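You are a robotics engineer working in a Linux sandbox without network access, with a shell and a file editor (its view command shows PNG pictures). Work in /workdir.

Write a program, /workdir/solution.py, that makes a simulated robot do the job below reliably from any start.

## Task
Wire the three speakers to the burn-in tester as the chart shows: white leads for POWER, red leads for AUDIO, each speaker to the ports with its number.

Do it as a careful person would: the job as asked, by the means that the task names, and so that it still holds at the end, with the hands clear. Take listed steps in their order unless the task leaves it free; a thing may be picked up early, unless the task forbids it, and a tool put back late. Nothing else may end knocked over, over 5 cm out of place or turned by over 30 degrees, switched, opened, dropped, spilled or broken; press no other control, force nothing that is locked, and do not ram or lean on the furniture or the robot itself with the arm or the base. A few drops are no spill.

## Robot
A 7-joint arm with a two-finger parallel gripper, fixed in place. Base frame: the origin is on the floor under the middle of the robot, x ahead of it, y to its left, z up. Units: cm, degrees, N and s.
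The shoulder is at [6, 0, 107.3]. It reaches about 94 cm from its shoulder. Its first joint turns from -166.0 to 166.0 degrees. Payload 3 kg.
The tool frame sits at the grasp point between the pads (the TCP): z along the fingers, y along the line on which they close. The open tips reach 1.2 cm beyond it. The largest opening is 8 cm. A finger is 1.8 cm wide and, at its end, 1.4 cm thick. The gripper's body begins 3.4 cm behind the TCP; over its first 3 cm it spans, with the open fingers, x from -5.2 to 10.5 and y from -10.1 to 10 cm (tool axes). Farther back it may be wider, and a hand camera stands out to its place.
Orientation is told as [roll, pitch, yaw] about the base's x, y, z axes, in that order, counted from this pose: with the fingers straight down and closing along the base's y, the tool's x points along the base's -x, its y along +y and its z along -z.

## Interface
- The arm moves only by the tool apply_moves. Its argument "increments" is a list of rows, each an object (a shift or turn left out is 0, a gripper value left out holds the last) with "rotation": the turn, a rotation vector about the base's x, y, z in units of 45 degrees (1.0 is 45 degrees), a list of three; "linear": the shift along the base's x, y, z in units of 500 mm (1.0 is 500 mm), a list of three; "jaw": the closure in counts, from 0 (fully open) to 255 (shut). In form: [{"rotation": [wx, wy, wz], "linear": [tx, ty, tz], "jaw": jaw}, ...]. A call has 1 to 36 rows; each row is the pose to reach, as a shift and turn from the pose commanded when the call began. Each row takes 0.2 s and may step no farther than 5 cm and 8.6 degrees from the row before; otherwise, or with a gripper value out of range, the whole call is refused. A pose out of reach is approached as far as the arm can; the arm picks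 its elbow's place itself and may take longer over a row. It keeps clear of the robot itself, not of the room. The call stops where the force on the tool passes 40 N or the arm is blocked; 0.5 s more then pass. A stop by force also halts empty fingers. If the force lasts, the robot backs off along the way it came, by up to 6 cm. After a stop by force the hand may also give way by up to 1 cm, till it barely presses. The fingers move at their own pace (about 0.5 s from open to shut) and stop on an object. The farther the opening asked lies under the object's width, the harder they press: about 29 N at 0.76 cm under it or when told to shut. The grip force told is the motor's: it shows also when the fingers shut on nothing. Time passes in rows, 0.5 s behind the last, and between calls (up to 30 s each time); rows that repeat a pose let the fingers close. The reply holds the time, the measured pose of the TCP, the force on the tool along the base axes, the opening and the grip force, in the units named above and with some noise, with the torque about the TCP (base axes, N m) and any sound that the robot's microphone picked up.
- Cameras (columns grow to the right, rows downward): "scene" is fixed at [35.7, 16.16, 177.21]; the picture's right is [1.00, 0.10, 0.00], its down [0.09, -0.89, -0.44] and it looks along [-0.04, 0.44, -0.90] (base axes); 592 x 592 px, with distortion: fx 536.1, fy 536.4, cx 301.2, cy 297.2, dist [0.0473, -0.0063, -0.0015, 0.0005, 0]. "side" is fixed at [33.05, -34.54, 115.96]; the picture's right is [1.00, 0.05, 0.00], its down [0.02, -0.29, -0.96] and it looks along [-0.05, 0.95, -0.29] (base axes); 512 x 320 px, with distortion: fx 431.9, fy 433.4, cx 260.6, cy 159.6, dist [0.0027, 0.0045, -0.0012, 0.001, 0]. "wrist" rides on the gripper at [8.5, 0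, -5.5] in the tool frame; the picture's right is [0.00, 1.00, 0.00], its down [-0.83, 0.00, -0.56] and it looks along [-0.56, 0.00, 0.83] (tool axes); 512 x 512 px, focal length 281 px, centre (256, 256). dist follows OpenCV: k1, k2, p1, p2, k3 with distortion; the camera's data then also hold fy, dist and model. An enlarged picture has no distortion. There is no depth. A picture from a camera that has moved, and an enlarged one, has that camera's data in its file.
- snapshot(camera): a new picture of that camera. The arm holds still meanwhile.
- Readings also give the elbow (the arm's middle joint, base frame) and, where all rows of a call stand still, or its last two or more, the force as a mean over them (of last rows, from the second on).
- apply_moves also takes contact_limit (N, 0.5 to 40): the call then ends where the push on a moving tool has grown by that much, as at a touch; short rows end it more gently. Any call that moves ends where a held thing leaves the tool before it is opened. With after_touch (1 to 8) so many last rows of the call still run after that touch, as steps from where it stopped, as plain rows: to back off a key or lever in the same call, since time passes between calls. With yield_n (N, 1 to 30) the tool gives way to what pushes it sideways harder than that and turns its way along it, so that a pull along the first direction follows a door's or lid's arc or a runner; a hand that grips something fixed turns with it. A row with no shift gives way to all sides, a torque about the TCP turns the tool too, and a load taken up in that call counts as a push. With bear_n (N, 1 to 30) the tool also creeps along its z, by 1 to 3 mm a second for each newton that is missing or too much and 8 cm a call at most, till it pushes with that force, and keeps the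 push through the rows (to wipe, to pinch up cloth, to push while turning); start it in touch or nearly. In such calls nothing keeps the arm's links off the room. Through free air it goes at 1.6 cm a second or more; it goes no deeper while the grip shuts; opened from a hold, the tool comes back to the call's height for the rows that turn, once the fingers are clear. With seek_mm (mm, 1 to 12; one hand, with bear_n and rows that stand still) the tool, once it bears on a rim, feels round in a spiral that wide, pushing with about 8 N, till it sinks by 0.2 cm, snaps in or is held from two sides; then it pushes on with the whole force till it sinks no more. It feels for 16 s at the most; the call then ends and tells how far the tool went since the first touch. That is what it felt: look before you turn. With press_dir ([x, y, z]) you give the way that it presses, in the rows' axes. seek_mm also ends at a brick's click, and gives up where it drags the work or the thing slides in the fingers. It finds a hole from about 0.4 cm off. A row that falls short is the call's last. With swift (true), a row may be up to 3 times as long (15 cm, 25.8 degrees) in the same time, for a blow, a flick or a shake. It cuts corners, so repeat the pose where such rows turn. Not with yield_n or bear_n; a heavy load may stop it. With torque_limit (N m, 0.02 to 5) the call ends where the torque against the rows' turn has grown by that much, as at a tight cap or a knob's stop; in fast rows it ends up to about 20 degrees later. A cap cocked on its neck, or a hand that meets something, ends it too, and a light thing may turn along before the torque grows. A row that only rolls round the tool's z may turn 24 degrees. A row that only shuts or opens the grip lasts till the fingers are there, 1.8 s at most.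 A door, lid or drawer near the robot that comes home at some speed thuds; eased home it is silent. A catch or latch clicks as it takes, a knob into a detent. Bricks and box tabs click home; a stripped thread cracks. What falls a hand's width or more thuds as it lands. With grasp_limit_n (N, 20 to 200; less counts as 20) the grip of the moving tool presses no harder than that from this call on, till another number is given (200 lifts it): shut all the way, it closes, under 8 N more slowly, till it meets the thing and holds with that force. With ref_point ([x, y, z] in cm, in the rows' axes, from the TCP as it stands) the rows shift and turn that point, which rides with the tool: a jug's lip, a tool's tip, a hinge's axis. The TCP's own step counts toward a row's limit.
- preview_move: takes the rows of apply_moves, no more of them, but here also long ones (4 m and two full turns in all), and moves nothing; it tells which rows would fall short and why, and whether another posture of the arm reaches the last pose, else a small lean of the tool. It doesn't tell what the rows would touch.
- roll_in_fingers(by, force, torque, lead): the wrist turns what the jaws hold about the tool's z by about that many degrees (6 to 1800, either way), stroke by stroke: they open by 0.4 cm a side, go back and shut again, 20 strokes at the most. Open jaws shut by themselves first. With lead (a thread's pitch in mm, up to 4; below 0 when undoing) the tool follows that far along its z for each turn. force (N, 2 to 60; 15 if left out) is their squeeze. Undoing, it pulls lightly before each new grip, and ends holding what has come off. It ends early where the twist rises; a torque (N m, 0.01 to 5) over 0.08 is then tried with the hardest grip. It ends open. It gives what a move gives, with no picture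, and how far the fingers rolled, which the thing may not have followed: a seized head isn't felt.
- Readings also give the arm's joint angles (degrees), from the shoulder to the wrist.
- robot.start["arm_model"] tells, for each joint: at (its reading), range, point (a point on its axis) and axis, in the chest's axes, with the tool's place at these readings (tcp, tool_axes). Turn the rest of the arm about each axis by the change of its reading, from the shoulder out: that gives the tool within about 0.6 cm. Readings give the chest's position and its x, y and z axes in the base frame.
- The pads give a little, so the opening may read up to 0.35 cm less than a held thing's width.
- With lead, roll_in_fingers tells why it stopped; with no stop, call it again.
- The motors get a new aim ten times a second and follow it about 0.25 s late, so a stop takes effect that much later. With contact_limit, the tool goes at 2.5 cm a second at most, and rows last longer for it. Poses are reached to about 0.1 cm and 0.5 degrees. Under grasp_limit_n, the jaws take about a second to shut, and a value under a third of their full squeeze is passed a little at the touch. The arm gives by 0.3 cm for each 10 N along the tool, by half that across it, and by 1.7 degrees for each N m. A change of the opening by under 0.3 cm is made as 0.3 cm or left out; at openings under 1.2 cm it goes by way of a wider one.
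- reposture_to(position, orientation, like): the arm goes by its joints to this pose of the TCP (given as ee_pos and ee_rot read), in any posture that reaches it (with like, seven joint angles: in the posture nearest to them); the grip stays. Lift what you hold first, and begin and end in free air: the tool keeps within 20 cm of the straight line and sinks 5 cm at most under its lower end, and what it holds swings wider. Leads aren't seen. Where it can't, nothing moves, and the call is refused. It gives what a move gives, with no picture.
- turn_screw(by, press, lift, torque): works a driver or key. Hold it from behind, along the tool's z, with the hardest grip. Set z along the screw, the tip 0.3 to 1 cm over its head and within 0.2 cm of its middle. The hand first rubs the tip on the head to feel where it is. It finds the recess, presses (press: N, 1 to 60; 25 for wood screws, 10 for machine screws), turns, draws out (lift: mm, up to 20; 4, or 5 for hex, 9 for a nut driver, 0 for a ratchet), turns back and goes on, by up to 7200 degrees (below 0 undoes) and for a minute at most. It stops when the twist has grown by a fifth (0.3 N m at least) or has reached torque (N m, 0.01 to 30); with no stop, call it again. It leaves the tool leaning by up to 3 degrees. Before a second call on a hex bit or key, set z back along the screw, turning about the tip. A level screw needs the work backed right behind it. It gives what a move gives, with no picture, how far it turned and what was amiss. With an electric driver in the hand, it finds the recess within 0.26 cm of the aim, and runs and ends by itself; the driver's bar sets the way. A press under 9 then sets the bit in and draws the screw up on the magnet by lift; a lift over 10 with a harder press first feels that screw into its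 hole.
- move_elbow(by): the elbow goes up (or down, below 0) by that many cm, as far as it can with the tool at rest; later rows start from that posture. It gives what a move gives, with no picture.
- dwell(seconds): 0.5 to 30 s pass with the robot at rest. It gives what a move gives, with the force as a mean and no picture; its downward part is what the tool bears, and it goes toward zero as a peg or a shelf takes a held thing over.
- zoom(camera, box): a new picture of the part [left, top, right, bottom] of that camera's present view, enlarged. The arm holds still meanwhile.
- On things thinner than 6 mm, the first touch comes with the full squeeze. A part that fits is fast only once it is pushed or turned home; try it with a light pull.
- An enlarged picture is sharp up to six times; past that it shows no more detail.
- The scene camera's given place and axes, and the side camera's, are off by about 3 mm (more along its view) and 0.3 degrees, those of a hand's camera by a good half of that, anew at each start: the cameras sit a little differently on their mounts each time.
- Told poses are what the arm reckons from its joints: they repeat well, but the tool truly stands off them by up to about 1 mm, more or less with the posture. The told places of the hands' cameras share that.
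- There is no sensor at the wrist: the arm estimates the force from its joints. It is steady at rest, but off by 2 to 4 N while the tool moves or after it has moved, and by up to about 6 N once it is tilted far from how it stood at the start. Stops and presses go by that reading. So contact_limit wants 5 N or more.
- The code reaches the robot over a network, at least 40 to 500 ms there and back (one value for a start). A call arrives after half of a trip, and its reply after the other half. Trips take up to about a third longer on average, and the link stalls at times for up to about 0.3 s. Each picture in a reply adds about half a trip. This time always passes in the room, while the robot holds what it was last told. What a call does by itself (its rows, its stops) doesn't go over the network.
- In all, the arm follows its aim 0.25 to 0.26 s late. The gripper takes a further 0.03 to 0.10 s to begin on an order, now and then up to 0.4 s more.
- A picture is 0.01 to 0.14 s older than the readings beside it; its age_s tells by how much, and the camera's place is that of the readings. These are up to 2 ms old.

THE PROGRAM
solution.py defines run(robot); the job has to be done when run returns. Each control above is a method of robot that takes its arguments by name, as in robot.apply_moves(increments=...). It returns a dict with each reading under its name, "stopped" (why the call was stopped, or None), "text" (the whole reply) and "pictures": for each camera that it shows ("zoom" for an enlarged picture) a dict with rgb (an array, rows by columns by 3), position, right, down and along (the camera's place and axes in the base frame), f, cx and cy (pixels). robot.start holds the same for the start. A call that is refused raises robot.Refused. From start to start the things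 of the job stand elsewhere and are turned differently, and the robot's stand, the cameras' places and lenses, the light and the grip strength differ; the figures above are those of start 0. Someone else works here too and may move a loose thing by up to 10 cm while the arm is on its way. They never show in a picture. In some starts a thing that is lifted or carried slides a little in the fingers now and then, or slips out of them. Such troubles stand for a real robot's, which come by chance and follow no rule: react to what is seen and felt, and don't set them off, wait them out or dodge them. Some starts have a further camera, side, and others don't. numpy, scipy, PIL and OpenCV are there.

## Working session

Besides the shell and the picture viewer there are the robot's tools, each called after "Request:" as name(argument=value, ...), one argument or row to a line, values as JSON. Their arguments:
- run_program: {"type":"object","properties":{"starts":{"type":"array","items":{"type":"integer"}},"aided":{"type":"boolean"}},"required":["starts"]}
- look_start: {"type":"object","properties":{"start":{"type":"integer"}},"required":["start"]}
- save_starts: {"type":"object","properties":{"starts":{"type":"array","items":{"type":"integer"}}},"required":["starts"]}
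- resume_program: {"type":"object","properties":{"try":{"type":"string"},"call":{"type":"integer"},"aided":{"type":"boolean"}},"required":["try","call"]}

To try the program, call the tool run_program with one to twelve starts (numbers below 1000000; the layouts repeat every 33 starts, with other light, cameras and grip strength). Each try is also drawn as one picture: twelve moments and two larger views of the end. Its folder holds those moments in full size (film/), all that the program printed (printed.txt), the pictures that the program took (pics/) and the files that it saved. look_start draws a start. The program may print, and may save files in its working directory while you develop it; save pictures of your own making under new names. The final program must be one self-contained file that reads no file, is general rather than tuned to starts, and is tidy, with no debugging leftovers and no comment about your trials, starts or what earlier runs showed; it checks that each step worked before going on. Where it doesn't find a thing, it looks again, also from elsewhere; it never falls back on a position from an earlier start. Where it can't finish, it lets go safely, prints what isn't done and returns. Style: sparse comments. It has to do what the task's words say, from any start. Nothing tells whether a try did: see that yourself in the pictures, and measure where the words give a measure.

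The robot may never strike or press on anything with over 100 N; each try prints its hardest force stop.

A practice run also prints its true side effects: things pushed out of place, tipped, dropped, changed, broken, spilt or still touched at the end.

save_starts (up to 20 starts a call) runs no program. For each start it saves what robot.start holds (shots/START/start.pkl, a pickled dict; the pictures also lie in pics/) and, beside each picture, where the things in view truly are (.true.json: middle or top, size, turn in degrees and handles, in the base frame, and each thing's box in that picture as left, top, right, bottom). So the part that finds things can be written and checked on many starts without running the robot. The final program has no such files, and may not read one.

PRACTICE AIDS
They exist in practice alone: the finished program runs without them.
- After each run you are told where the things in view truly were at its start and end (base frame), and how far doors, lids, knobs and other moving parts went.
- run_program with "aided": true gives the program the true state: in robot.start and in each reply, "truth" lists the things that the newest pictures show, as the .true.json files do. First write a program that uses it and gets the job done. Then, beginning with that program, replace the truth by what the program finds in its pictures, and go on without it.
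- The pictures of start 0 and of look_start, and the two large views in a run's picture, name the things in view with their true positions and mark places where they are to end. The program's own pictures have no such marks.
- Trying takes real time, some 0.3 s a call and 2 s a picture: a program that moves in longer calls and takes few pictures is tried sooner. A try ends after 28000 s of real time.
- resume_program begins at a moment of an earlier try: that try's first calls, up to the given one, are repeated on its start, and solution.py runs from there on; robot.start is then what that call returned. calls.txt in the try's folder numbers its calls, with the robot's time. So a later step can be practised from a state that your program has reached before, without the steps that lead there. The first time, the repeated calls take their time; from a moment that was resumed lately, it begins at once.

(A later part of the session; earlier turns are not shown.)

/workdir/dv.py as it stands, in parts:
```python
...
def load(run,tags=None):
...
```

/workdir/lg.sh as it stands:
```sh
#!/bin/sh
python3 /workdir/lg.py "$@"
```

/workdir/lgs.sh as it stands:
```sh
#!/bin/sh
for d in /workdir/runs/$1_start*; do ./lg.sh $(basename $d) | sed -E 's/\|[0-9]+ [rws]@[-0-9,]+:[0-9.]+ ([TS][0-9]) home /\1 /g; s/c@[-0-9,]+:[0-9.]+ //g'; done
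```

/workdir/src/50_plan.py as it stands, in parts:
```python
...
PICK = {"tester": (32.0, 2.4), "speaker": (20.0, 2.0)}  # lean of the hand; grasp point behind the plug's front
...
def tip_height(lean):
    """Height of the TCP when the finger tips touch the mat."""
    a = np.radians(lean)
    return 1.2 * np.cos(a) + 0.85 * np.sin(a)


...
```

Request:
run_program(
  starts=[246,242,176,301,115,240,306,254],
)

```text
start 246: the program ran to its end; ended at 795 s after 499 calls; force stops 0; side effects: none; picture: runs/059_start246/film.png
truly, at the start (base frame, cm): white power lead middle [2.0, 57.7, 74.2]; wide white plug middle [-9.7, 67.3, 74.4], turned 51.0 degrees; slim white plug middle [13.6, 48.1, 74.4], turned -129.0 degrees; red audio lead middle [30.8, 47.3, 74.2]; red plug middle [19.9, 58.2, 74.5], turned 45.0 degrees; red plug middle [41.6, 36.4, 74.5], turned -135.0 degrees; white power lead middle [6.5, 60.0, 74.2]; wide white plug middle [-3.9, 71.0, 74.4], turned 44.0 degrees; slim white plug middle [16.9, 49.1, 74.4], turned -136.0 degrees; red audio lead middle [34.8, 31.2, 74.2]; red plug middle [25.3, 43.3, 74.5], turned 38.0 degrees; red plug middle [44.3, 19.1, 74.5], turned -142.0 degrees; white power lead middle [10.4, 65.8, 74.2]; wide white plug middle [1.0, 77.6, 74.4], turned 38.0 degrees; slim white plug middle [19.7, 54.0, 74.4], turned -142.0 degrees; red audio lead middle [38.3, 51.3, 74.2]
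truly, at the end (base frame, cm): white power lead middle [22.6, 56.0, 78.3]; wide white plug middle [25.2, 64.1, 77.0], turned -45.0 degrees; slim white plug middle [29.8, 59.4, 83.8], turned -45.0 degrees; red audio lead middle [28.2, 50.9, 79.5]; red plug middle [32.7, 56.9, 83.8], turned -45.0 degrees; red plug middle [37.4, 52.3, 77.0], turned 134.0 degrees; white power lead middle [16.2, 61.7, 79.1]; wide white plug middle [21.9, 67.4, 77.0], turned -45.0 degrees; slim white plug middle [21.8, 67.3, 83.8], turned -45.0 degrees; red audio lead middle [24.0, 54.8, 79.4]; red plug middle [34.1, 55.5, 77.0], turned -45.0 degrees; red plug middle [24.8, 64.8, 83.8], turned -45.0 degrees; white power lead middle [29.7, 50.5, 78.8]; wide white plug middle [28.4, 60.8, 77.0], turned -45.0 degrees; slim white plug middle [37.7, 51.4, 83.8], turned -45.0 degrees; red audio lead middle [35.3, 42.5, 79.7]
DONE 12

start 242: the program ran to its end; ended at 935 s after 535 calls; force stops 1, the hardest at 40 N; side effects: none; picture: runs/059_start242/film.png
truly, at the start (base frame, cm): white power lead middle [37.2, 45.0, 74.2]; wide white plug middle [38.4, 60.1, 74.4], turned -5.0 degrees; slim white plug middle [36.0, 30.0, 74.4], turned 175.0 degrees; red audio lead middle [51.3, 18.0, 74.2]; red plug middle [51.6, 33.4, 74.5], turned -1.0 degrees; red plug middle [50.9, 2.6, 74.5], turned 179.0 degrees; white power lead middle [42.3, 44.2, 74.2]; wide white plug middle [42.1, 59.3, 74.4], turned 1.0 degrees; slim white plug middle [42.4, 29.1, 74.4], turned -179.0 degrees; red audio lead middle [43.6, 6.2, 74.2]; red plug middle [43.4, 21.6, 74.5], turned 1.0 degrees; red plug middle [43.9, -9.2, 74.5], turned -179.0 degrees; white power lead middle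 [54.6, 29.5, 74.2]; wide white plug middle [56.4, 44.6, 74.4], turned -6.0 degrees; slim white plug middle [52.9, 14.6, 74.4], turned 173.0 degrees; red audio lead middle [55.6, 15.3, 74.2]
truly, at the end (base frame, cm): white power lead middle [52.0, 19.4, 78.7]; wide white plug middle [58.1, 27.9, 77.0], turned -90.0 degrees; slim white plug middle [58.0, 14.7, 83.8], turned -90.0 degrees; red audio lead middle [52.0, 28.4, 77.8]; red plug middle [58.4, 33.3, 83.8], turned -92.0 degrees; red plug middle [58.4, 20.1, 77.0], turned -85.0 degrees; white power lead middle [50.4, 27.9, 79.2]; wide white plug middle [58.1, 32.5, 77.0], turned -90.0 degrees; slim white plug middle [58.0, 25.9, 83.9], turned -90.0 degrees; red audio lead middle [49.9, 10.7, 79.5]; red plug middle [58.4, 10.9, 77.0], turned -90.0 degrees; red plug middle [58.4, 10.9, 83.8], turned -90.0 degrees; white power lead middle [50.1, 37.2, 79.1]; wide white plug middle [58.1, 37.1, 77.0], turned -90.0 degrees; slim white plug middle [58.0, 37.1, 83.8], turned -90.0 degrees; red audio lead middle [51.3, 21.5, 79.2]
DONE 12

start 176: the program ran to its end; ended at 868 s after 559 calls; force stops 0; side effects: none; picture: runs/059_start176/film.png
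truly, at the start (base frame, cm): white power lead middle [37.2, 45.0, 74.2]; wide white plug middle [38.4, 60.1, 74.4], turned -5.0 degrees; slim white plug middle [36.0, 30.0, 74.4], turned 175.0 degrees; red audio lead middle [51.3, 18.0, 74.2]; red plug middle [51.6, 33.4, 74.5], turned -1.0 degrees; red plug middle [50.9, 2.6, 74.5], turned 179.0 degrees; white power lead middle [42.3, 44.2, 74.2]; wide white plug middle [42.1, 59.3, 74.4], turned 1.0 degrees; slim white plug middle [42.4, 29.1, 74.4], turned -179.0 degrees; red audio lead middle [43.6, 6.2, 74.2]; red plug middle [43.4, 21.6, 74.5], turned 1.0 degrees; red plug middle [43.9, -9.2, 74.5], turned -179.0 degrees; white power lead middle [54.6, 29.5, 74.2]; wide white plug middle [56.4, 44.6, 74.4], turned -6.0 degrees; slim white plug middle [52.9, 14.6, 74.4], turned 173.0 degrees; red audio lead middle [55.6, 15.3, 74.2]
truly, at the end (base frame, cm): white power lead middle [52.1, 19.4, 78.6]; wide white plug middle [58.1, 27.9, 77.0], turned -90.0 degrees; slim white plug middle [58.0, 14.7, 83.8], turned -90.0 degrees; red audio lead middle [52.3, 28.7, 78.0]; red plug middle [58.4, 33.3, 83.8], turned -91.0 degrees; red plug middle [58.4, 20.1, 77.0], turned 87.0 degrees; white power lead middle [50.5, 27.7, 79.1]; wide white plug middle [58.1, 32.5, 76.9], turned -89.0 degrees; slim white plug middle [58.0, 25.9, 83.8], turned -90.0 degrees; red audio lead middle [49.9, 10.6, 79.8]; red plug middle [58.4, 10.9, 77.0], turned -90.0 degrees; red plug middle [58.4, 10.9, 83.8], turned -90.0 degrees; white power lead middle [50.1, 37.1, 79.1]; wide white plug middle [58.1, 37.1, 77.0], turned -89.0 degrees; slim white plug middle [58.0, 37.1, 83.8], turned -90.0 degrees; red audio lead middle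 [51.1, 21.3, 79.1]
DONE 12

start 301: the program ran to its end; ended at 815 s after 500 calls; force stops 0; side effects: none; picture: runs/059_start301/film.png
truly, at the start (base frame, cm): white power lead middle [5.4, 61.7, 74.2]; wide white plug middle [-4.9, 72.8, 74.4], turned 43.0 degrees; slim white plug middle [15.5, 50.7, 74.4], turned -137.0 degrees; red audio lead middle [33.0, 37.7, 74.2]; red plug middle [23.0, 49.4, 74.5], turned 40.0 degrees; red plug middle [42.9, 25.9, 74.5], turned -140.0 degrees; white power lead middle [8.6, 65.1, 74.2]; wide white plug middle [-2.5, 75.4, 74.4], turned 47.0 degrees; slim white plug middle [19.6, 54.8, 74.4], turned -133.0 degrees; red audio lead middle [50.3, 39.2, 74.2]; red plug middle [42.0, 52.2, 74.5], turned 32.0 degrees; red plug middle [58.5, 26.1, 74.5], turned -148.0 degrees; white power lead middle [18.8, 66.9, 74.2]; wide white plug middle [5.2, 73.6, 74.4], turned 64.0 degrees; slim white plug middle [32.3, 60.2, 74.4], turned -116.0 degrees; red audio lead middle [42.3, 38.0, 74.2]
truly, at the end (base frame, cm): white power lead middle [26.9, 58.7, 79.6]; wide white plug middle [28.7, 67.6, 76.9], turned -44.0 degrees; slim white plug middle [33.3, 62.9, 83.8], turned -45.0 degrees; red audio lead middle [31.8, 53.8, 79.8]; red plug middle [40.9, 55.8, 77.0], turned -45.0 degrees; red plug middle [36.3, 60.5, 83.8], turned -45.0 degrees; white power lead middle [33.3, 54.1, 78.6]; wide white plug middle [32.0, 64.4, 77.0], turned -45.0 degrees; slim white plug middle [41.2, 54.9, 83.8], turned -44.0 degrees; red audio lead middle [37.9, 47.0, 79.7]; red plug middle [44.2, 52.5, 77.0], turned 135.0 degrees; red plug middle [44.2, 52.5, 83.8], turned 135.0 degrees; white power lead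 middle [19.8, 65.1, 79.2]; wide white plug middle [25.5, 70.9, 77.0], turned -45.0 degrees; slim white plug middle [25.4, 70.8, 83.8], turned -45.0 degrees; red audio lead middle [27.2, 59.5, 78.3]
DONE 12

start 115: the program ran to its end; ended at 710 s after 511 calls; force stops 0; side effects: none; picture: runs/059_start115/film.png
truly, at the start (base frame, cm): white power lead middle [4.4, 61.5, 74.2]; wide white plug middle [-5.8, 72.7, 74.4], turned 42.0 degrees; slim white plug middle [14.4, 50.3, 74.4], turned -138.0 degrees; red audio lead middle [35.2, 35.3, 74.2]; red plug middle [23.7, 45.4, 74.5], turned 49.0 degrees; red plug middle [46.8, 25.1, 74.5], turned -131.0 degrees; white power lead middle [7.5, 66.1, 74.2]; wide white plug middle [-3.2, 76.8, 74.4], turned 45.0 degrees; slim white plug middle [18.1, 55.4, 74.4], turned -135.0 degrees; red audio lead middle [33.4, 56.6, 74.2]; red plug middle [23.0, 67.9, 74.5], turned 43.0 degrees; red plug middle [43.8, 45.2, 74.5], turned -138.0 degrees; white power lead middle [21.0, 65.3, 74.4]; wide white plug middle [7.1, 71.3, 74.4], turned 66.0 degrees; slim white plug middle [34.7, 59.2, 74.5], turned -115.0 degrees; red audio lead middle [39.1, 45.8, 74.2]
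truly, at the end (base frame, cm): white power lead middle [22.6, 63.0, 78.4]; wide white plug middle [25.2, 71.2, 77.0], turned -44.0 degrees; slim white plug middle [29.7, 66.4, 83.7], turned -46.0 degrees; red audio lead middle [28.1, 58.0, 79.9]; red plug middle [32.7, 64.0, 83.8], turned -45.0 degrees; red plug middle [37.4, 59.3, 77.0], turned -46.0 degrees; white power lead middle [29.3, 57.8, 78.7]; wide white plug middle [28.4, 67.9, 76.9], turned -45.0 degrees; slim white plug middle [37.7, 58.5, 83.8], turned -45.0 degrees; red audio lead middle [35.1, 49.8, 79.5]; red plug middle [40.7, 56.1, 83.8], turned -45.0 degrees; red plug middle [40.6, 56.1, 77.0], turned -45.0 degrees; white power lead middle [16.2, 68.7, 79.0]; wide white plug middle [21.9, 74.4, 76.9], turned -44.0 degrees; slim white plug middle [21.8, 74.3, 83.8], turned -46.0 degrees; red audio lead middle [24.5, 61.6, 79.7]
DONE 12

start 240: the program ran to its end; ended at 853 s after 599 calls; force stops 1, the hardest at 40 N; side effects: none; picture: runs/059_start240/film.png
truly, at the start (base frame, cm): white power lead middle [8.9, 58.6, 74.2]; wide white plug middle [-0.9, 70.1, 74.4], turned 40.0 degrees; slim white plug middle [18.5, 47.1, 74.4], turned -140.0 degrees; red audio lead middle [42.8, 35.1, 74.3]; red plug middle [29.2, 42.2, 74.5], turned 64.0 degrees; red plug middle [55.9, 26.9, 74.5], turned -124.0 degrees; white power lead middle [6.7, 66.4, 74.2]; wide white plug middle [-3.3, 77.8, 74.4], turned 41.0 degrees; slim white plug middle [16.6, 55.1, 74.4], turned -139.0 degrees; red audio lead middle [38.0, 55.4, 74.2]; red plug middle [27.1, 66.4, 74.5], turned 45.0 degrees; red plug middle [48.8, 44.4, 74.5], turned -135.0 degrees; white power lead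 middle [20.7, 70.0, 74.2]; wide white plug middle [11.9, 82.3, 74.4], turned 35.0 degrees; slim white plug middle [29.4, 57.7, 74.4], turned -145.0 degrees; red audio lead middle [37.2, 40.5, 74.8]
truly, at the end (base frame, cm): white power lead middle [30.2, 57.6, 78.7]; wide white plug middle [28.5, 67.9, 77.0], turned -45.0 degrees; slim white plug middle [37.7, 58.5, 83.8], turned -45.0 degrees; red audio lead middle [23.6, 63.9, 78.1]; red plug middle [34.1, 62.6, 77.0], turned -44.0 degrees; red plug middle [24.8, 71.9, 83.8], turned -46.0 degrees; white power lead middle [23.2, 62.3, 79.3]; wide white plug middle [25.2, 71.1, 76.9], turned -44.0 degrees; slim white plug middle [29.8, 66.4, 83.8], turned -45.0 degrees; red audio lead middle [34.9, 49.8, 79.6]; red plug middle [40.7, 56.1, 83.7], turned -45.0 degrees; red plug middle [40.6, 56.1, 77.0], turned -45.0 degrees; white power lead middle [16.3, 68.7, 79.0]; wide white plug middle [21.9, 74.4, 77.0], turned -45.0 degrees; slim white plug middle [21.8, 74.3, 83.9], turned -45.0 degrees; red audio lead middle [28.3, 57.8, 79.4]
DONE 12

start 306: the program ran to its end; ended at 882 s after 542 calls; force stops 0; side effects: none; picture: runs/059_start306/film.png
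truly, at the start (base frame, cm): white power lead middle [8.9, 58.6, 74.2]; wide white plug middle [-0.9, 70.1, 74.4], turned 40.0 degrees; slim white plug middle [18.5, 47.1, 74.4], turned -140.0 degrees; red audio lead middle [42.8, 35.1, 74.3]; red plug middle [29.2, 42.2, 74.5], turned 64.0 degrees; red plug middle [55.9, 26.9, 74.5], turned -124.0 degrees; white power lead middle [6.7, 66.4, 74.2]; wide white plug middle [-3.3, 77.8, 74.4], turned 41.0 degrees; slim white plug middle [16.6, 55.1, 74.4], turned -139.0 degrees; red audio lead middle [38.0, 55.4, 74.2]; red plug middle [27.1, 66.4, 74.5], turned 45.0 degrees; red plug middle [48.8, 44.4, 74.5], turned -135.0 degrees; white power lead middle [20.7, 70.0, 74.2]; wide white plug middle [11.9, 82.3, 74.4], turned 35.0 degrees; slim white plug middle [29.4, 57.7, 74.4], turned -145.0 degrees; red audio lead middle [37.2, 40.5, 74.8]
truly, at the end (base frame, cm): white power lead middle [30.3, 57.7, 78.5]; wide white plug middle [28.5, 67.9, 77.0], turned -45.0 degrees; slim white plug middle [37.7, 58.5, 83.8], turned -44.0 degrees; red audio lead middle [23.6, 63.7, 77.9]; red plug middle [34.1, 62.6, 77.0], turned -44.0 degrees; red plug middle [24.8, 71.9, 83.8], turned -45.0 degrees; white power lead middle [22.9, 62.5, 79.3]; wide white plug middle [25.2, 71.2, 77.0], turned -45.0 degrees; slim white plug middle [29.8, 66.4, 83.8], turned -45.0 degrees; red audio lead middle [34.9, 49.9, 79.3]; red plug middle [40.7, 56.1, 83.8], turned -45.0 degrees; red plug middle [40.7, 56.1, 77.0], turned -45.0 degrees; white power lead middle [16.3, 68.8, 79.0]; wide white plug middle [21.9, 74.4, 77.0], turned -44.0 degrees; slim white plug middle [21.9, 74.3, 83.8], turned -45.0 degrees; red audio lead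 middle [28.4, 57.2, 79.5]
DONE 12

start 254: the program ran to its end; ended at 917 s after 526 calls; force stops 0; side effects: none; picture: runs/059_start254/film.png
truly, at the start (base frame, cm): white power lead middle [10.4, 54.8, 74.2]; wide white plug middle [0.3, 66.1, 74.4], turned 42.0 degrees; slim white plug middle [20.5, 43.6, 74.4], turned -138.0 degrees; red audio lead middle [52.7, 32.5, 74.2]; red plug middle [46.3, 46.5, 74.5], turned 24.0 degrees; red plug middle [59.1, 18.5, 74.5], turned -155.0 degrees; white power lead middle [14.6, 59.0, 74.2]; wide white plug middle [3.9, 69.7, 74.4], turned 45.0 degrees; slim white plug middle [25.2, 48.3, 74.4], turned -135.0 degrees; red audio lead middle [40.0, 44.4, 74.2]; red plug middle [29.5, 55.7, 74.5], turned 43.0 degrees; red plug middle [50.5, 33.2, 74.5], turned -137.0 degrees; white power lead middle [29.1, 64.9, 74.2]; wide white plug middle [17.9, 75.0, 74.4], turned 48.0 degrees; slim white plug middle [40.3, 54.8, 74.4], turned -132.0 degrees; red audio lead middle [39.7, 33.4, 74.2]
truly, at the end (base frame, cm): white power lead middle [30.0, 55.4, 79.1]; wide white plug middle [32.3, 64.1, 77.0], turned -45.0 degrees; slim white plug middle [36.8, 59.3, 83.8], turned -45.0 degrees; red audio lead middle [35.7, 49.5, 79.8]; red plug middle [44.5, 52.3, 77.0], turned -45.0 degrees; red plug middle [39.8, 56.9, 83.8], turned -45.0 degrees; white power lead middle [37.3, 50.6, 78.3]; wide white plug middle [35.5, 60.8, 77.0], turned -45.0 degrees; slim white plug middle [44.8, 51.4, 83.8], turned -45.0 degrees; red audio lead middle [31.2, 57.8, 80.0]; red plug middle [41.2, 55.5, 77.0], turned -45.0 degrees; red plug middle [31.9, 64.8, 83.8], turned -45.0 degrees; white power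 lead middle [23.3, 61.7, 79.0]; wide white plug middle [29.0, 67.3, 77.0], turned -44.0 degrees; slim white plug middle [28.9, 67.3, 83.8], turned -45.0 degrees; red audio lead middle [41.9, 42.8, 79.8]
DONE 12
```

```bash
cd /workdir && ./lgs.sh 059 2>&1 | cut -c1-220 | head -90
```

```text
059_start115 |0 SH(c15 l0>30,-15/-90) T5 T0 T1 T4 T2 |6 SH(c11 l5>28,-11/-75) T3 S5 S4 |10 SH(c2 l0>-22,-12/40) S1 S2 S0 S3 
059_start176 |0 SH(c5 l0>30,-11/-90) |1 SH(c5 l0>-20,-13/90) T0 T1 T2 T5 |6 SH(c8 l4>10,-19/90) T4 |8 SH(c15 l0>30,-9/-75) T3 S2 S0 S1 S3 |14 SH(c3 l0>28,-8/-40) S5 S4 
059_start240 |0 SH(c3 l0>30,-9/-75) T5 |2 SH(c12 l6>-10,-13/90) T0 T1 T4 |6 SH(c4 l6>-5,-19/105) T2 |8 SH(c10 l0>0,-17/105) T3 S1 S2 S0 S3 |14 SH(c11 l0>29,-11/-54) |15 SH(c3 l0>22,-19/-68) S4 |17 r@29,-12:0.84 retry ret
059_start242 |0 SH(c4 l0>30,-11/-90) |1 SH(c5 l0>-20,-13/90) T0 T1 T2 T5 |6 SH(c8 l4>10,-19/90) T4 |8 SH(c12 l0>30,-9/-75) T3 S2 S1 S0 S5 S4 S3 
059_start246 |0 SH(c8 l4>30,-13/-90) T5 T0 |3 SH(c5 l0>30,-9/-90) T4 T1 T2 T3 S1 S2 S0 S5 S4 S3 
059_start254 |0 SH(c2 l0>5,-17/90) |1 refused w@6,-17:1.50 T0 home T1 T5 T2 |5 SH(c3 l6>15,-19/90) T4 |7 r@25,-10:0.85 !arm did not get T3 |9 SH(c3 l4>15,-19/-40) S3 S1 S2 S4 S0 S5 
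059_start301 T0 T1 T2 |3 SH(c8 l6>18,-17/90) T5 |5 SH(c6 l0>0,-13/90) T4 T3 S1 S2 |10 s@-31,-17:1.18 retry S0 home S5 S4 S3 
059_start306 |0 SH(c3 l0>30,-9/-75) T5 |2 SH(c9 l7>5,-19/105) T0 T1 T4 |6 SH(c3 l4>-5,-19/105) T2 |8 SH(c10 l0>0,-17/105) T3 S2 S1 S0 S5 S4 S3 
```

View /workdir/runs/059_start242/film.png

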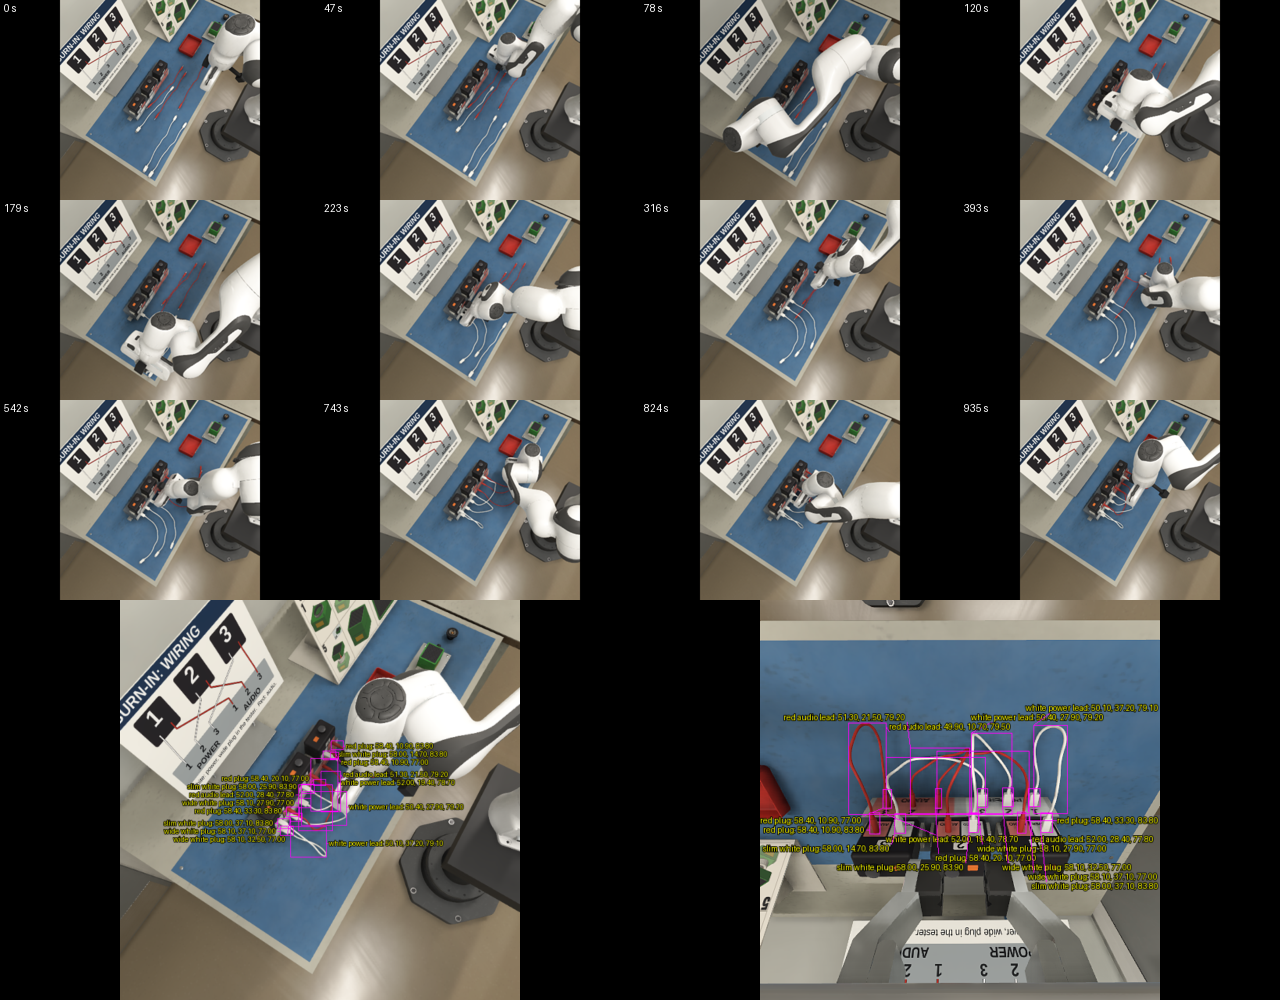

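```bash
cd /workdir && ./lgs.sh 059 2>&1 | grep 240; cat lgs.sh; cat dv.py | head -40; for s in 240 242 254; do echo == $s; grep -n -i -E "stop|refus|block" runs/059_start$s/calls.txt | cut -c1-260 | head; grep -n -E "trouble|refused|caught" runs/059_start$s/printed.txt | cut -c1-260; done
```

```text
059_start240 |0 SH(c3 l0>30,-9/-75) T5 |2 SH(c12 l6>-10,-13/90) T0 T1 T4 |6 SH(c4 l6>-5,-19/105) T2 |8 SH(c10 l0>0,-17/105) T3 S1 S2 S0 S3 |14 SH(c11 l0>29,-11/-54) |15 SH(c3 l0>22,-19/-68) S4 |17 r@29,-12:0.84 retry retry S5 home 
#!/bin/sh
for d in /workdir/runs/$1_start*; do ./lg.sh $(basename $d) | sed -E 's/\|[0-9]+ [rws]@[-0-9,]+:[0-9.]+ ([TS][0-9]) home /\1 /g; s/c@[-0-9,]+:[0-9.]+ //g'; done
import pickle,glob,sys,json,os,time,mont
for _f in sorted(glob.glob('/workdir/src/*.py')): exec(compile(open(_f).read(),_f,'exec'))
np.set_printoptions(precision=2,suppress=True,linewidth=200)
def asview(d):
    v=View.__new__(View); v.__dict__.update(d); return v
def loadlog(run):
    o,M,log=pickle.load(open(run+'/log.pkl','rb'))
    return o,M,[(l[0],asview(l[1]))+l[2:] if isinstance(l[1],dict) and 'rgb' in l[1] else l for l in log]
def show(ims,cols,labels=None,out='/workdir/v/a.png'):
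    mont.mont([np.ascontiguousarray(i[...,::-1]) if i.ndim==3 else cv2.cvtColor(np.clip(i,0,255).astype(np.uint8),cv2.COLOR_GRAY2BGR) for i in ims],cols,out,labels)
def _rv(x):
    if isinstance(x,dict) and x.get('_view'):
        d=dict(x); d['rgb']=cv2.imdecode(d['rgb'],1); return asview(d)
    if isinstance(x,list): return [_rv(v) for v in x]
    return x
def load(run,tags=None):
    if not run.startswith('runs'): run='runs/'+run
    out=[]
    with open('/workdir/'+run+'/log.pkl','rb') as f:
        while True:
            try: e=pickle.load(f)
            except EOFError: break
            if tags is None or e['tag'] in tags: e['a']=_rv(e['a']); out.append(e)
    return out
def asplug(d): return d and Plug(d['kind'],d['at'],d['heading'],d['score'])
def surveys(run):
    for e in load(run,['survey']):
        yield e, Map(e['a'][2],(-42,50),(-29,10),0.08,e['mat_edge'])
def drawmap(m,ends,scale=0.7):
    im=np.clip(m.rgb,0,255).astype(np.uint8).copy()
    for d in ends:
        d=d if isinstance(d,dict) else dict(vars(d),plug=d.plug and vars(d.plug))
        col=(0,255,0) if d['margin']>4 else (255,255,0)
        cv2.polylines(im,[(m.cell(np.array(d.get('line',d.get('cable'))))).astype(np.int32)],False,col,1)
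        if d['plug']:
            p=asplug(d['plug']); c=m.cell(p.at).astype(int); t=m.cell(p.point(2.5)).astype(int)
            cv2.line(im,tuple(map(int,c)),tuple(map(int,t)),(0,0,0),2)
    im=im[::-1].copy()
    for d in ends:
        d=d if isinstance(d,dict) else dict(vars(d),plug=d.plug and vars(d.plug))
== 240
== 242
== 254
```

```bash
cd /workdir && cat src/20_view.py | sed -n 1,233p; sed -n 222,256p src/60_work.py
```

```text
# ---------------------------------------------------------------- cameras

class View:
    """A picture with its camera: place p, and axes (right, down, along) as columns of r."""

    def __init__(self, data):
        self.rgb = data["rgb"]
        self.p = vec(*data["position"])
        u, _, v = np.linalg.svd(np.c_[data["right"], data["down"], data["along"]])
        self.r = u @ v
        self.f, self.c = data["f"], vec(data["cx"], data["cy"])
        self.lens = np.array([[self.f, 0, self.c[0]], [0, data.get("fy", self.f), self.c[1]], [0, 0, 1]])
        self.dist = np.array(data.get("dist", [0] * 5), float)

    def pixel(self, points):
        q = (np.asarray(points) - self.p) @ self.r
        return q[..., :2] / np.maximum(q[..., 2:], 1e-3) * self.f + self.c

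    def ray(self, pixels):
        pixels = np.asarray(pixels, float)
        n = cv2.undistortPoints(pixels.reshape(-1, 1, 2), self.lens, self.dist).reshape(-1, 2)
        return (np.c_[n, np.ones(len(n))] @ self.r.T).reshape(pixels.shape[:-1] + (3,))

    def hit(self, pixels, axis, level):
        """Where the rays of pixels meet the plane on which a coordinate has this level."""
        ray = self.ray(pixels)
        return self.p + ray * ((level - self.p[axis]) / ray[..., axis])[..., None]

    def shows(self, points, margin=0):
        uv = self.pixel(points)
        return ((uv > margin) & (uv < vec(*self.rgb.shape[1::-1]) - 1 - margin)).all(-1)

    def sample(self, points, image=None):
        uv = self.pixel(points).astype(np.float32)
        image = self.rgb if image is None else image
        return cv2.remap(image, uv[..., 0], uv[..., 1], cv2.INTER_LINEAR, borderMode=cv2.BORDER_REPLICATE)


def grid(origin, a, b, span_a, span_b, step):
    """Points of a plane, rows along b and columns along a."""
    s, t = (np.arange(lo, hi + step / 2, step) for lo, hi in (span_a, span_b))
    return origin + s[None, :, None] * a + t[:, None, None] * b


# ---------------------------------------------------------------- the arm

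TOO_AWKWARD = 30.0


def hand(heading, lean):
    """Tool axes with the camera behind the fingers, which lean forward along the heading."""
    return turn(2, 90 + heading) @ turn(1, -lean) @ DOWN


def lean_of(r):
    return np.degrees(np.arccos(min(1, -r[2, 2])))


def gently(limit, wanted=True):
    """Options for a slow move that ends where it meets this force."""
    return {"contact_limit": limit} if wanted else {}


def between(p0, r0, p1, r1, step=4.5, swing=8.0):
    w = rotvec(r1 @ r0.T)
    n = max(1, int(np.ceil(max(np.linalg.norm(p1 - p0) / step, np.linalg.norm(w) / swing))))
    return [(p0 + (p1 - p0) * k / n, rotmat(w * k / n) @ r0) for k in range(1, n + 1)]


def route(stops):
    return [pose for a, b in zip(stops, stops[1:]) for pose in between(*a, *b)]


class Arm:
    """The robot, with all poses in a working frame that can be set."""

    def __init__(self, robot):
        self.robot, self.kin = robot, Kinematics(robot.start)
        self.origin, self.axes = np.zeros(3), np.eye(3)
        self.mount_shift, self.mount_turn = np.zeros(3), np.eye(3)
        self.read(robot.start)
        self.wrist = View(robot.start["pictures"]["wrist"])

    def read(self, reply):
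        self.reply = reply
        self.p = (vec(*reply["ee_pos"]) - self.origin) @ self.axes
        self.r = self.axes.T @ Rotation.from_euler("xyz", reply["ee_rot"], degrees=True).as_matrix() @ DOWN
        self.q, self.width = vec(*reply["joint angles"]), reply["grip_width"]
        self.force = vec(*reply["force"]) @ self.axes
        self.stopped = reply["stopped"]
        self.jolted = "force" in (self.stopped or "")
        self.holding = reply["grasp_force"] > 5 and self.width > 0.08

    def shift_frame(self, origin, yaw):
        self.origin, self.axes = self.origin + self.axes @ origin, self.axes @ turn(2, yaw)
        self.read(self.reply)

    def in_base(self, p, r):
        return self.origin + self.axes @ p, self.axes @ r

    def rows(self, path, gap=None):
        rows = [{"linear": list(self.axes @ (p - self.p) / 50),
                 "rotation": list(self.axes @ rotvec(r @ self.r.T) / 45)} for p, r in path]
        for row in rows if gap is not None else ():
            row["jaw"] = int(np.clip(round(255 * (1 - gap / 8.1)), 0, 255))
        return rows

    def run(self, path, gap=None, **options):
        self.read(self.robot.apply_moves(increments=self.rows(path, gap), **options))
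        if self.stopped and 'passed its limit' in self.stopped: note('FORCE', self.p, self.width, self.force, self.stopped[:70])

    def line(self, p, r=None, gap=None, step=4.5, rest=1, **options):
        path = between(self.p, self.r, p, self.r if r is None else r, step)
        self.run(path + path[-1:] * rest, gap, **options)

    def go(self, *stops, gap=None, **options):
        """Moves through free air, and makes sure of getting there."""
        path = route([(self.p, self.r), *stops])
        while path:
            start, part, path = (self.p, self.r), path[:34], path[34:]
            self.run(between(*start, *part[0])[:-1] + part + part[-1:] * (not path), gap, **options)
            if self.stopped or np.linalg.norm(self.p - part[-1][0]) > 1 or np.linalg.norm(rotvec(self.r @ part[-1][1].T)) > 3:
                raise Trouble("the arm did not get where it was sent")

    def best_posture(self, stops):
        """Strain and joint angles of the posture to begin these stops in."""
        q = self.kin.postures(*self.in_base(*stops[0]))
        if not len(q):
            return np.inf, None
        far = np.abs(q - self.q).max(1) / 80
        order = np.argsort(self.kin.strain(q) + far)[:60]
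        strain = self.kin.worst_strain(q[order], [self.in_base(*pose) for pose in route(stops)])
        best = (strain + far[order]).argmin()
        return strain[best], q[order[best]]

    def strain_from_here(self, stops):
        return self.kin.worst_strain(self.q[None], [self.in_base(*pose) for pose in route([(self.p, self.r), *stops])])[0]

    def grip(self, gap):
        self.line(self.p, gap=gap)

    def repose(self, p, r, like):
        p, r = self.in_base(p, r)
        angles = Rotation.from_matrix(r @ DOWN).as_euler("xyz", degrees=True)
        try:
            self.read(self.robot.reposture_to(position=list(p), orientation=list(angles), like=list(like)))
        except self.robot.Refused:
            note('refused', self.q, like)
            return False
        if self.stopped:
            raise Trouble("the arm was stopped on its way")
        return True

    def pose_at(self, q):
        p, r, _ = self.kin.forward(q[None])
        return (p[0] - self.origin) @ self.axes, self.axes.T @ r[0]

    def round_the_mast(self):
        """For an arm that starts behind the mast: leans away from it and passes it with the forearm upright."""
        self.line(self.p + vec(-10, -2, 0) @ self.axes)
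        for goal in ((130, -30, 45, 110, 0, 80), (130, -30, 45, 25, 0, 40), (130, -30, -60, 25, 0, 40), (110, -30, -60, 110, 0, 80)):
            goal = vec(*goal, 60)
            for q in np.linspace(self.q, goal, int(np.abs(goal - self.q).max() / 25) + 2)[1:]:
                self.repose(*self.pose_at(q), q)
                note('round', q, self.q)

    def begin(self, stops, posture):
        """Goes to the first of these stops, in a posture from which the others can be reached."""
        if self.repose(*stops[0], posture):
            return
        for part in (0.5, 0.3, 0.7):
            q = self.q + part * (posture - self.q)
            p, r = self.pose_at(q)
            if self.repose(vec(p[0], min(p[1], -12), max(p[2], 32)), r, q) and self.repose(*stops[0], posture):
                return
        self.go(stops[0])
        if not self.repose(*stops[0], posture) and self.strain_from_here(stops) > TOO_AWKWARD:
            raise Trouble("the arm found no posture for the move")

    def view(self, data):
        view = View(data)
        view.p = (view.p + view.r @ self.mount_shift - self.origin) @ self.axes
        view.r = self.axes.T @ view.r @ self.mount_turn
        return view

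    def photo(self):
        return self.view(self.robot.snapshot(camera="wrist")["pictures"]["wrist"])

    def zoom_pixel(self, centre, times):
        size = self.wrist.rgb.shape[0]
        half = int(size / times / 2)
        x, y = (int(v) for v in np.clip(centre, half, size - half))
        return self.view(self.robot.zoom(camera="wrist", box=[x - half, y - half, x + half, y + half])["pictures"]["zoom"])

    def zoom(self, point, times):
        q = ((point - self.p) @ self.r - EYE[0]) @ EYE[1]
        return self.zoom_pixel(q[:2] / q[2] * self.wrist.f + self.wrist.c, times)


PAD_CORNER = vec(1.04, 0.81, -0.76)
EYE = vec(8.5, 0, -5.55), np.c_[Y, -0.827 * X - 0.5622 * Z, -0.5622 * X + 0.827 * Z]


def pad_corner(view, side):
    """Pixel of the pointed outer corner of a dark finger pad."""
    value = cv2.GaussianBlur(view.rgb.max(2).astype(np.float32), (0, 0), 1)
    level = np.percentile(value, 10)
    for _ in range(2):
        _, labels, stats, _ = cv2.connectedComponentsWithStats((value < 1.45 * level + 8).astype(np.uint8))
        pad = labels == 1 + stats[1:, 4].argmax()
        level = np.percentile(value[pad], 65)
    rows, cols = np.nonzero(pad[150:400])
    if not len(rows):
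        return np.zeros(2)
    tip = cols * side >= (cols * side).max() - 1
    return vec((cols * side).max() * side, 150 + rows[tip].mean())


def fit_mount(sights):
    """Shift and turn of the hand camera off its told place, from pad corners at known openings; and the worst miss."""
    seen = [pad_corner(view, side) for view, side, _ in sights]

    def misses(x):
        out = []
        for (view, side, width), pixel in zip(sights, seen):
            corner = PAD_CORNER * vec(1, side, 1) + side * width / 2 * Y
            q = ((corner - EYE[0]) @ EYE[1] - x[:3]) @ turn(2, x[3])
            out += list(q[:2] / q[2] * view.f + view.c - pixel)
        return out
    fit = least_squares(misses, np.zeros(4))
    return fit.x[:3], turn(2, fit.x[3]), np.abs(fit.fun).max()

    def touch_down(self, p, r, clear):
        """Lowers the open fingers until they touch the mat, and takes the height of this pose from there."""
        arm, floor = self.arm, raised(p[:2], tip_height(lean_of(r)))
        arm.go((floor + 1.5 * Z, r), contact_limit=15)
        for _ in range(2):
            arm.line(floor - 0.3 * Z, r, step=0.15, rest=0, contact_limit=6)
            if arm.p[2] < floor[2] + clear:
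                arm.line(p + (arm.p[2] - floor[2] + (0.04 if arm.stopped else 0.2)) * Z, r)
                return
        raise Trouble("the fingers came down on something")

    def hover(self, stops, posture, gap):
        self.arm.begin(stops, posture)
        self.arm.go(stops[1], gap=gap, **gently(15, self.room.brushes_loops(stops[:2])))

    def look_closely(self, seen):
        view = self.arm.zoom(raised(seen.at, 0.4), 2.6)
        close = Map([view], seen.at[0] + vec(-5, 5), seen.at[1] + vec(-5, 5), 0.04, self.mat_edge)
        plugs = [plug for plug in close.plugs([seen.kind] + ["on edge"] * (seen.kind != "red")) if plug.same_as(seen, 1.2, 20)]
        note('close', view, close, seen, plugs)
        if not plugs:
            raise Trouble("the plug is no longer where it was seen")
        plug = Plug(seen.kind, plugs[0].at, plugs[0].heading)
        return plug if plugs[0].kind == "on edge" else refined(view, plug)

    def take(self, job):
        arm, kind = self.arm, job.end.plug.kind
        self.hover(job.stops(job.end.plug), job.posture, WIDTH[kind] + 1.0)
        plug = self.look_closely(job.end.plug)
        stops = job.stops(plug)
        note('dip', plug.dip)
        if plug.dip and self.room.blocks(stops[1:4]):
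            stops = job.stops(Plug(kind, plug.at, plug.heading))
        self.touch_down(*stops[2], 0.25)
```

```bash
cd /workdir && cat > t46.py <<'EOF'
from dv import *
for run in sys.argv[1:]:
    L=load(run)
    idx=[i for i,e in enumerate(L) if e['tag'] in('FORCE','trouble','caught')]
    for i in idx:
        print('==',run,i)
        for e in L[max(0,i-7):i+2]:
            print('   ',e['tag'],[ (np.round(a,2) if isinstance(a,(np.ndarray,float,np.floating)) else a) for a in e['a'] if isinstance(a,(str,int,float,np.ndarray,np.floating,bool)) ])
EOF
python3 t46.py 059_start240 059_start242 059_start254 | cut -c1-220
```

```text
== 059_start240 357
    shift [np.float64(10.73), array([ 29.25, -10.83,   1.2 ]), array([ 29.25, -10.83]), np.float64(-54.0)]
    gripped ['cable', array([ 34.27, -15.78,   1.17]), np.float64(0.87)]
    survey []
    crossing [array([ 17.02, -16.  ]), np.float64(2.18)]
    job ['red', array([ 29.63, -11.18]), -53, 5, np.float64(0.0), np.float64(2.1), -10, np.float32(3.0)]
    job ['red', array([ 27.6 , -21.34]), -111, 4, np.float64(0.0), np.float64(14.9), np.float64(2.1), np.float32(0.0)]
    shift [np.float64(3.45), array([ 21.57, -19.42,   1.2 ]), array([ 21.57, -19.42]), np.float64(-68.0)]
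    FORCE [array([ 27.66, -21.34,   1.2 ]), np.float64(3.19), array([-0.99, -1.13,  0.9 ]), 'stopped in row 13: the force on the tool passed its limit at 40 N (the']
    gripped ['cable', array([ 27.56, -21.3 ,   1.21]), np.float64(0.87)]
== 059_start242 369
    push [array([ 0.01,  1.46, -0.08]), array([  0.82, -15.6 ,  -1.1 ]), np.float64(0.88), False]
    push [array([ 0.01,  1.48, -0.1 ]), array([  2.02, -22.2 ,   1.9 ]), np.float64(0.88), False]
    pushed ['red', 'speaker', 4, 'home']
    survey []
    job ['red', array([ 15.62, -21.53]), -91, 3, np.float64(0.0), np.float64(27.0), np.float64(1.0), 0]
    close []
    dip [np.float64(0.0)]
    FORCE [array([ 14.92, -21.55,   1.44]), np.float64(1.88), array([ 1.8, -0.9,  0.8]), 'stopped in row 13: the force on the tool passed its limit at 40 N (the']
    gripped ['red', array([ 14.91, -21.54,   1.44]), np.float64(0.85)]
== 059_start254 187
    crossing [array([ 15.34, -10.66]), np.float64(4.0)]
    crossing [array([11.36, -9.79]), np.float64(3.8)]
    job ['red', array([ 26.2 , -10.41]), -93, 3, np.float64(0.0), np.float64(5.7), 0, np.float32(6.0)]
    close []
    dip [np.float64(0.0)]
    gripped ['red', array([ 25.14, -10.28,   1.6 ]), np.float64(0.85)]
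    carry [False, True]
    trouble ['the arm did not get where it was sent']
    survey []
```

```bash
cd /workdir && ls runs/059_start242 | head; grep -c . runs/059_start242/calls.txt; sed -n 1,5p runs/059_start242/calls.txt | cut -c1-300; cat > t47.py <<'EOF'
from dv import *
import collections
for run in sorted(glob.glob('runs/05[0-9]_start*')):
    if not os.path.exists(run+'/log.pkl'): continue
    L=load(run)
    for i,e in enumerate(L):
        if e['tag']=='FORCE':
            print(run[5:],e['a'][0],round(e['a'][1],2),e['a'][3][:22],L[i-1]['tag'],L[i+1]['tag'] if i+1<len(L) else None, L[i+1]['a'][:1] if L[i+1]['tag']=='trouble' else '')
EOF
python3 t47.py
```

```text
calls.txt
film
film.png
log.pkl
log.txt
pics
printed.txt
solution.py
535
1 1.5 s reposture_to
2 1.8 s snapshot
3 6.9 s reposture_to
4 8.7 s apply_moves
5 9.1 s zoom
050_start231 [ 20.76 -20.03   1.24] 5.0 stopped in row 12: the shift gripped 
050_start240 [-26.11  -2.83   3.89] 4.47 stopped in row 3: the  trouble survey 
050_start240 [-26.12  -2.72   4.08] 3.77 stopped in row 4: the  shift trouble ['the arm did not get where it was sent']
050_start246 [22.54 -9.07  1.16] 3.22 stopped in row 13: the shift gripped 
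050_start246 [ 16.9  -20.73   1.18] 1.47 stopped in row 13: the shift gripped 
050_start246 [30.34 -7.45  4.32] 4.98 stopped in row 4: the  shift trouble ['the arm did not get where it was sent']
050_start246 [ 22.97 -17.67   1.13] 2.61 stopped in row 12: the shift gripped 
050_start246 [ 21.93 -20.96   1.4 ] 1.29 stopped in row 1: the  close gripped 
059_start240 [ 27.66 -21.34   1.2 ] 3.19 stopped in row 13: the shift gripped 
059_start242 [ 14.92 -21.55   1.44] 1.88 stopped in row 13: the dip gripped 
```

```bash
cd /workdir && cat > t48.py <<'EOF'
from dv import *
out=[]
for run in sorted(glob.glob('runs/05[89]_start*')):
    L=load(run,['gripped','dip','pushed','FORCE','held'])
    for i,e in enumerate(L):
        if e['tag']=='gripped' and e['a'][0]!='cable' and i+1<len(L) and L[i+1]['tag']=='held':
            d=[x for x in L[max(0,i-2):i] if x['tag']=='dip']
            if d and d[-1]['a'][0]==0:
                side=L[i+1]['a'][2]
                out.append((side,e['a'][1][2]-tip_height(PICK[side][0]),*e['a'][1][:2]))
for s in PICK:
    a=np.array([o[1:] for o in out if o[0]==s]); print(s,len(a),np.percentile(a[:,0],[0,5,25,50,75,95,100]))
EOF
python3 t48.py; grep -n "stopped" runs/059_start242/log.txt | head -5; head -c 1500 runs/059_start242/log.txt
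```

```text
tester 91 [-0.14 -0.05  0.02  0.05  0.1   0.16  0.19]
speaker 96 [-0.11 -0.03  0.02  0.05  0.08  0.16  0.29]
370:369 t870 FORCE [ 14.92 -21.55   1.44] 1.88 [ 1.8 -0.9  0.8] stopped in row 13: the force on the tool passed its limit at 40 N (the
0 t2 found [59.19 24.15 73.72] -90.12 [ 0.01  0.02 -0.06] 0.08
1 t11 mount [-0.17  0.19  0.2 ] 6.47
2 t21 calibrated [-0.17  0.19  0.2 ]
3 t23 survey w@[-21.  -3.]:30 w@[-36. -17.]:30 s@[ -6. -23.]:30 s@[10. -6.]:30 s@[ -5. -17.]:30 w@[-36. -21.]:30 r@[24. -5.]:30 r@[21. -8.]:30 r@[ 33. -16.]:30 r@[  3. -16.]:30 r@[-6. -1.]:30 r@[-9. -8.]:30
4 t23 job wide [-20.63  -2.93] 81 0 0.00 inf 3 0
5 t23 job wide [-35.54 -17.21] 89 0 0.00 1.30 3 0
6 t23 job wide [-36.13 -20.97] 84 0 0.00 1.20 6 0
7 t23 job red [23.99 -4.83] -92 5 0.00 inf 6.00 0
8 t23 job red [21.34 -8.5 ] -92 5 0.30 inf 6.00 0
9 t23 job red [ 33.17 -15.51] -90 5 0.00 14.50 6.00 0
10 t23 job red [  2.72 -16.02] 89 5 0.00 4.60 6.00 0
11 t23 job red [-6.12 -1.03] 74 5 0.00 inf 6.00 0
12 t23 job red [-9.06 -7.73] 87 5 0.00 inf 6.00 0
13 t23 shift 3.51 {'cost': np.float64(-0.44000000000000006), 'link': 0, 'at': array([23.99, -4.83]), 'course': np.float64(266.6731925872198), 'flip': 180, 'lean': 0, 'gap': np.float64(3.24), 'twist': 0.0} [ 30.  -11.    1.2] [ 30. -11.] -90.00
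14 t47 gripped cable [23.95 -4.86  1.33] 0.88
15 t64 survey w@[-35. -17.]:30 s@[ -6. -23.]:30 s@[10. -6.]:30 s@[ -5. -17.]:30 w@[-21.  -3.]:30 w@[-36. -21.]:30 r@[21. -8.]:30 r@[  3. -16.]:30 r@[ 30. -11.]:30 r@[ 33. -16.]:30 r@[-9. -8.]:30 r@[ 0. -7.]:30
16 t64 crossing [13.4  -8.71] 1.64
17 t64 job wide [-35.48 -17.2 ] 88 0 0.00 1.20 3 0
18 t64 job wide [-20.64  -2.91] 81 0 0.00 inf 3 0
19 t64 job wide [-36.12 -20.96] 84 0 0.00 1.20 6 0
20 t64 job re
```

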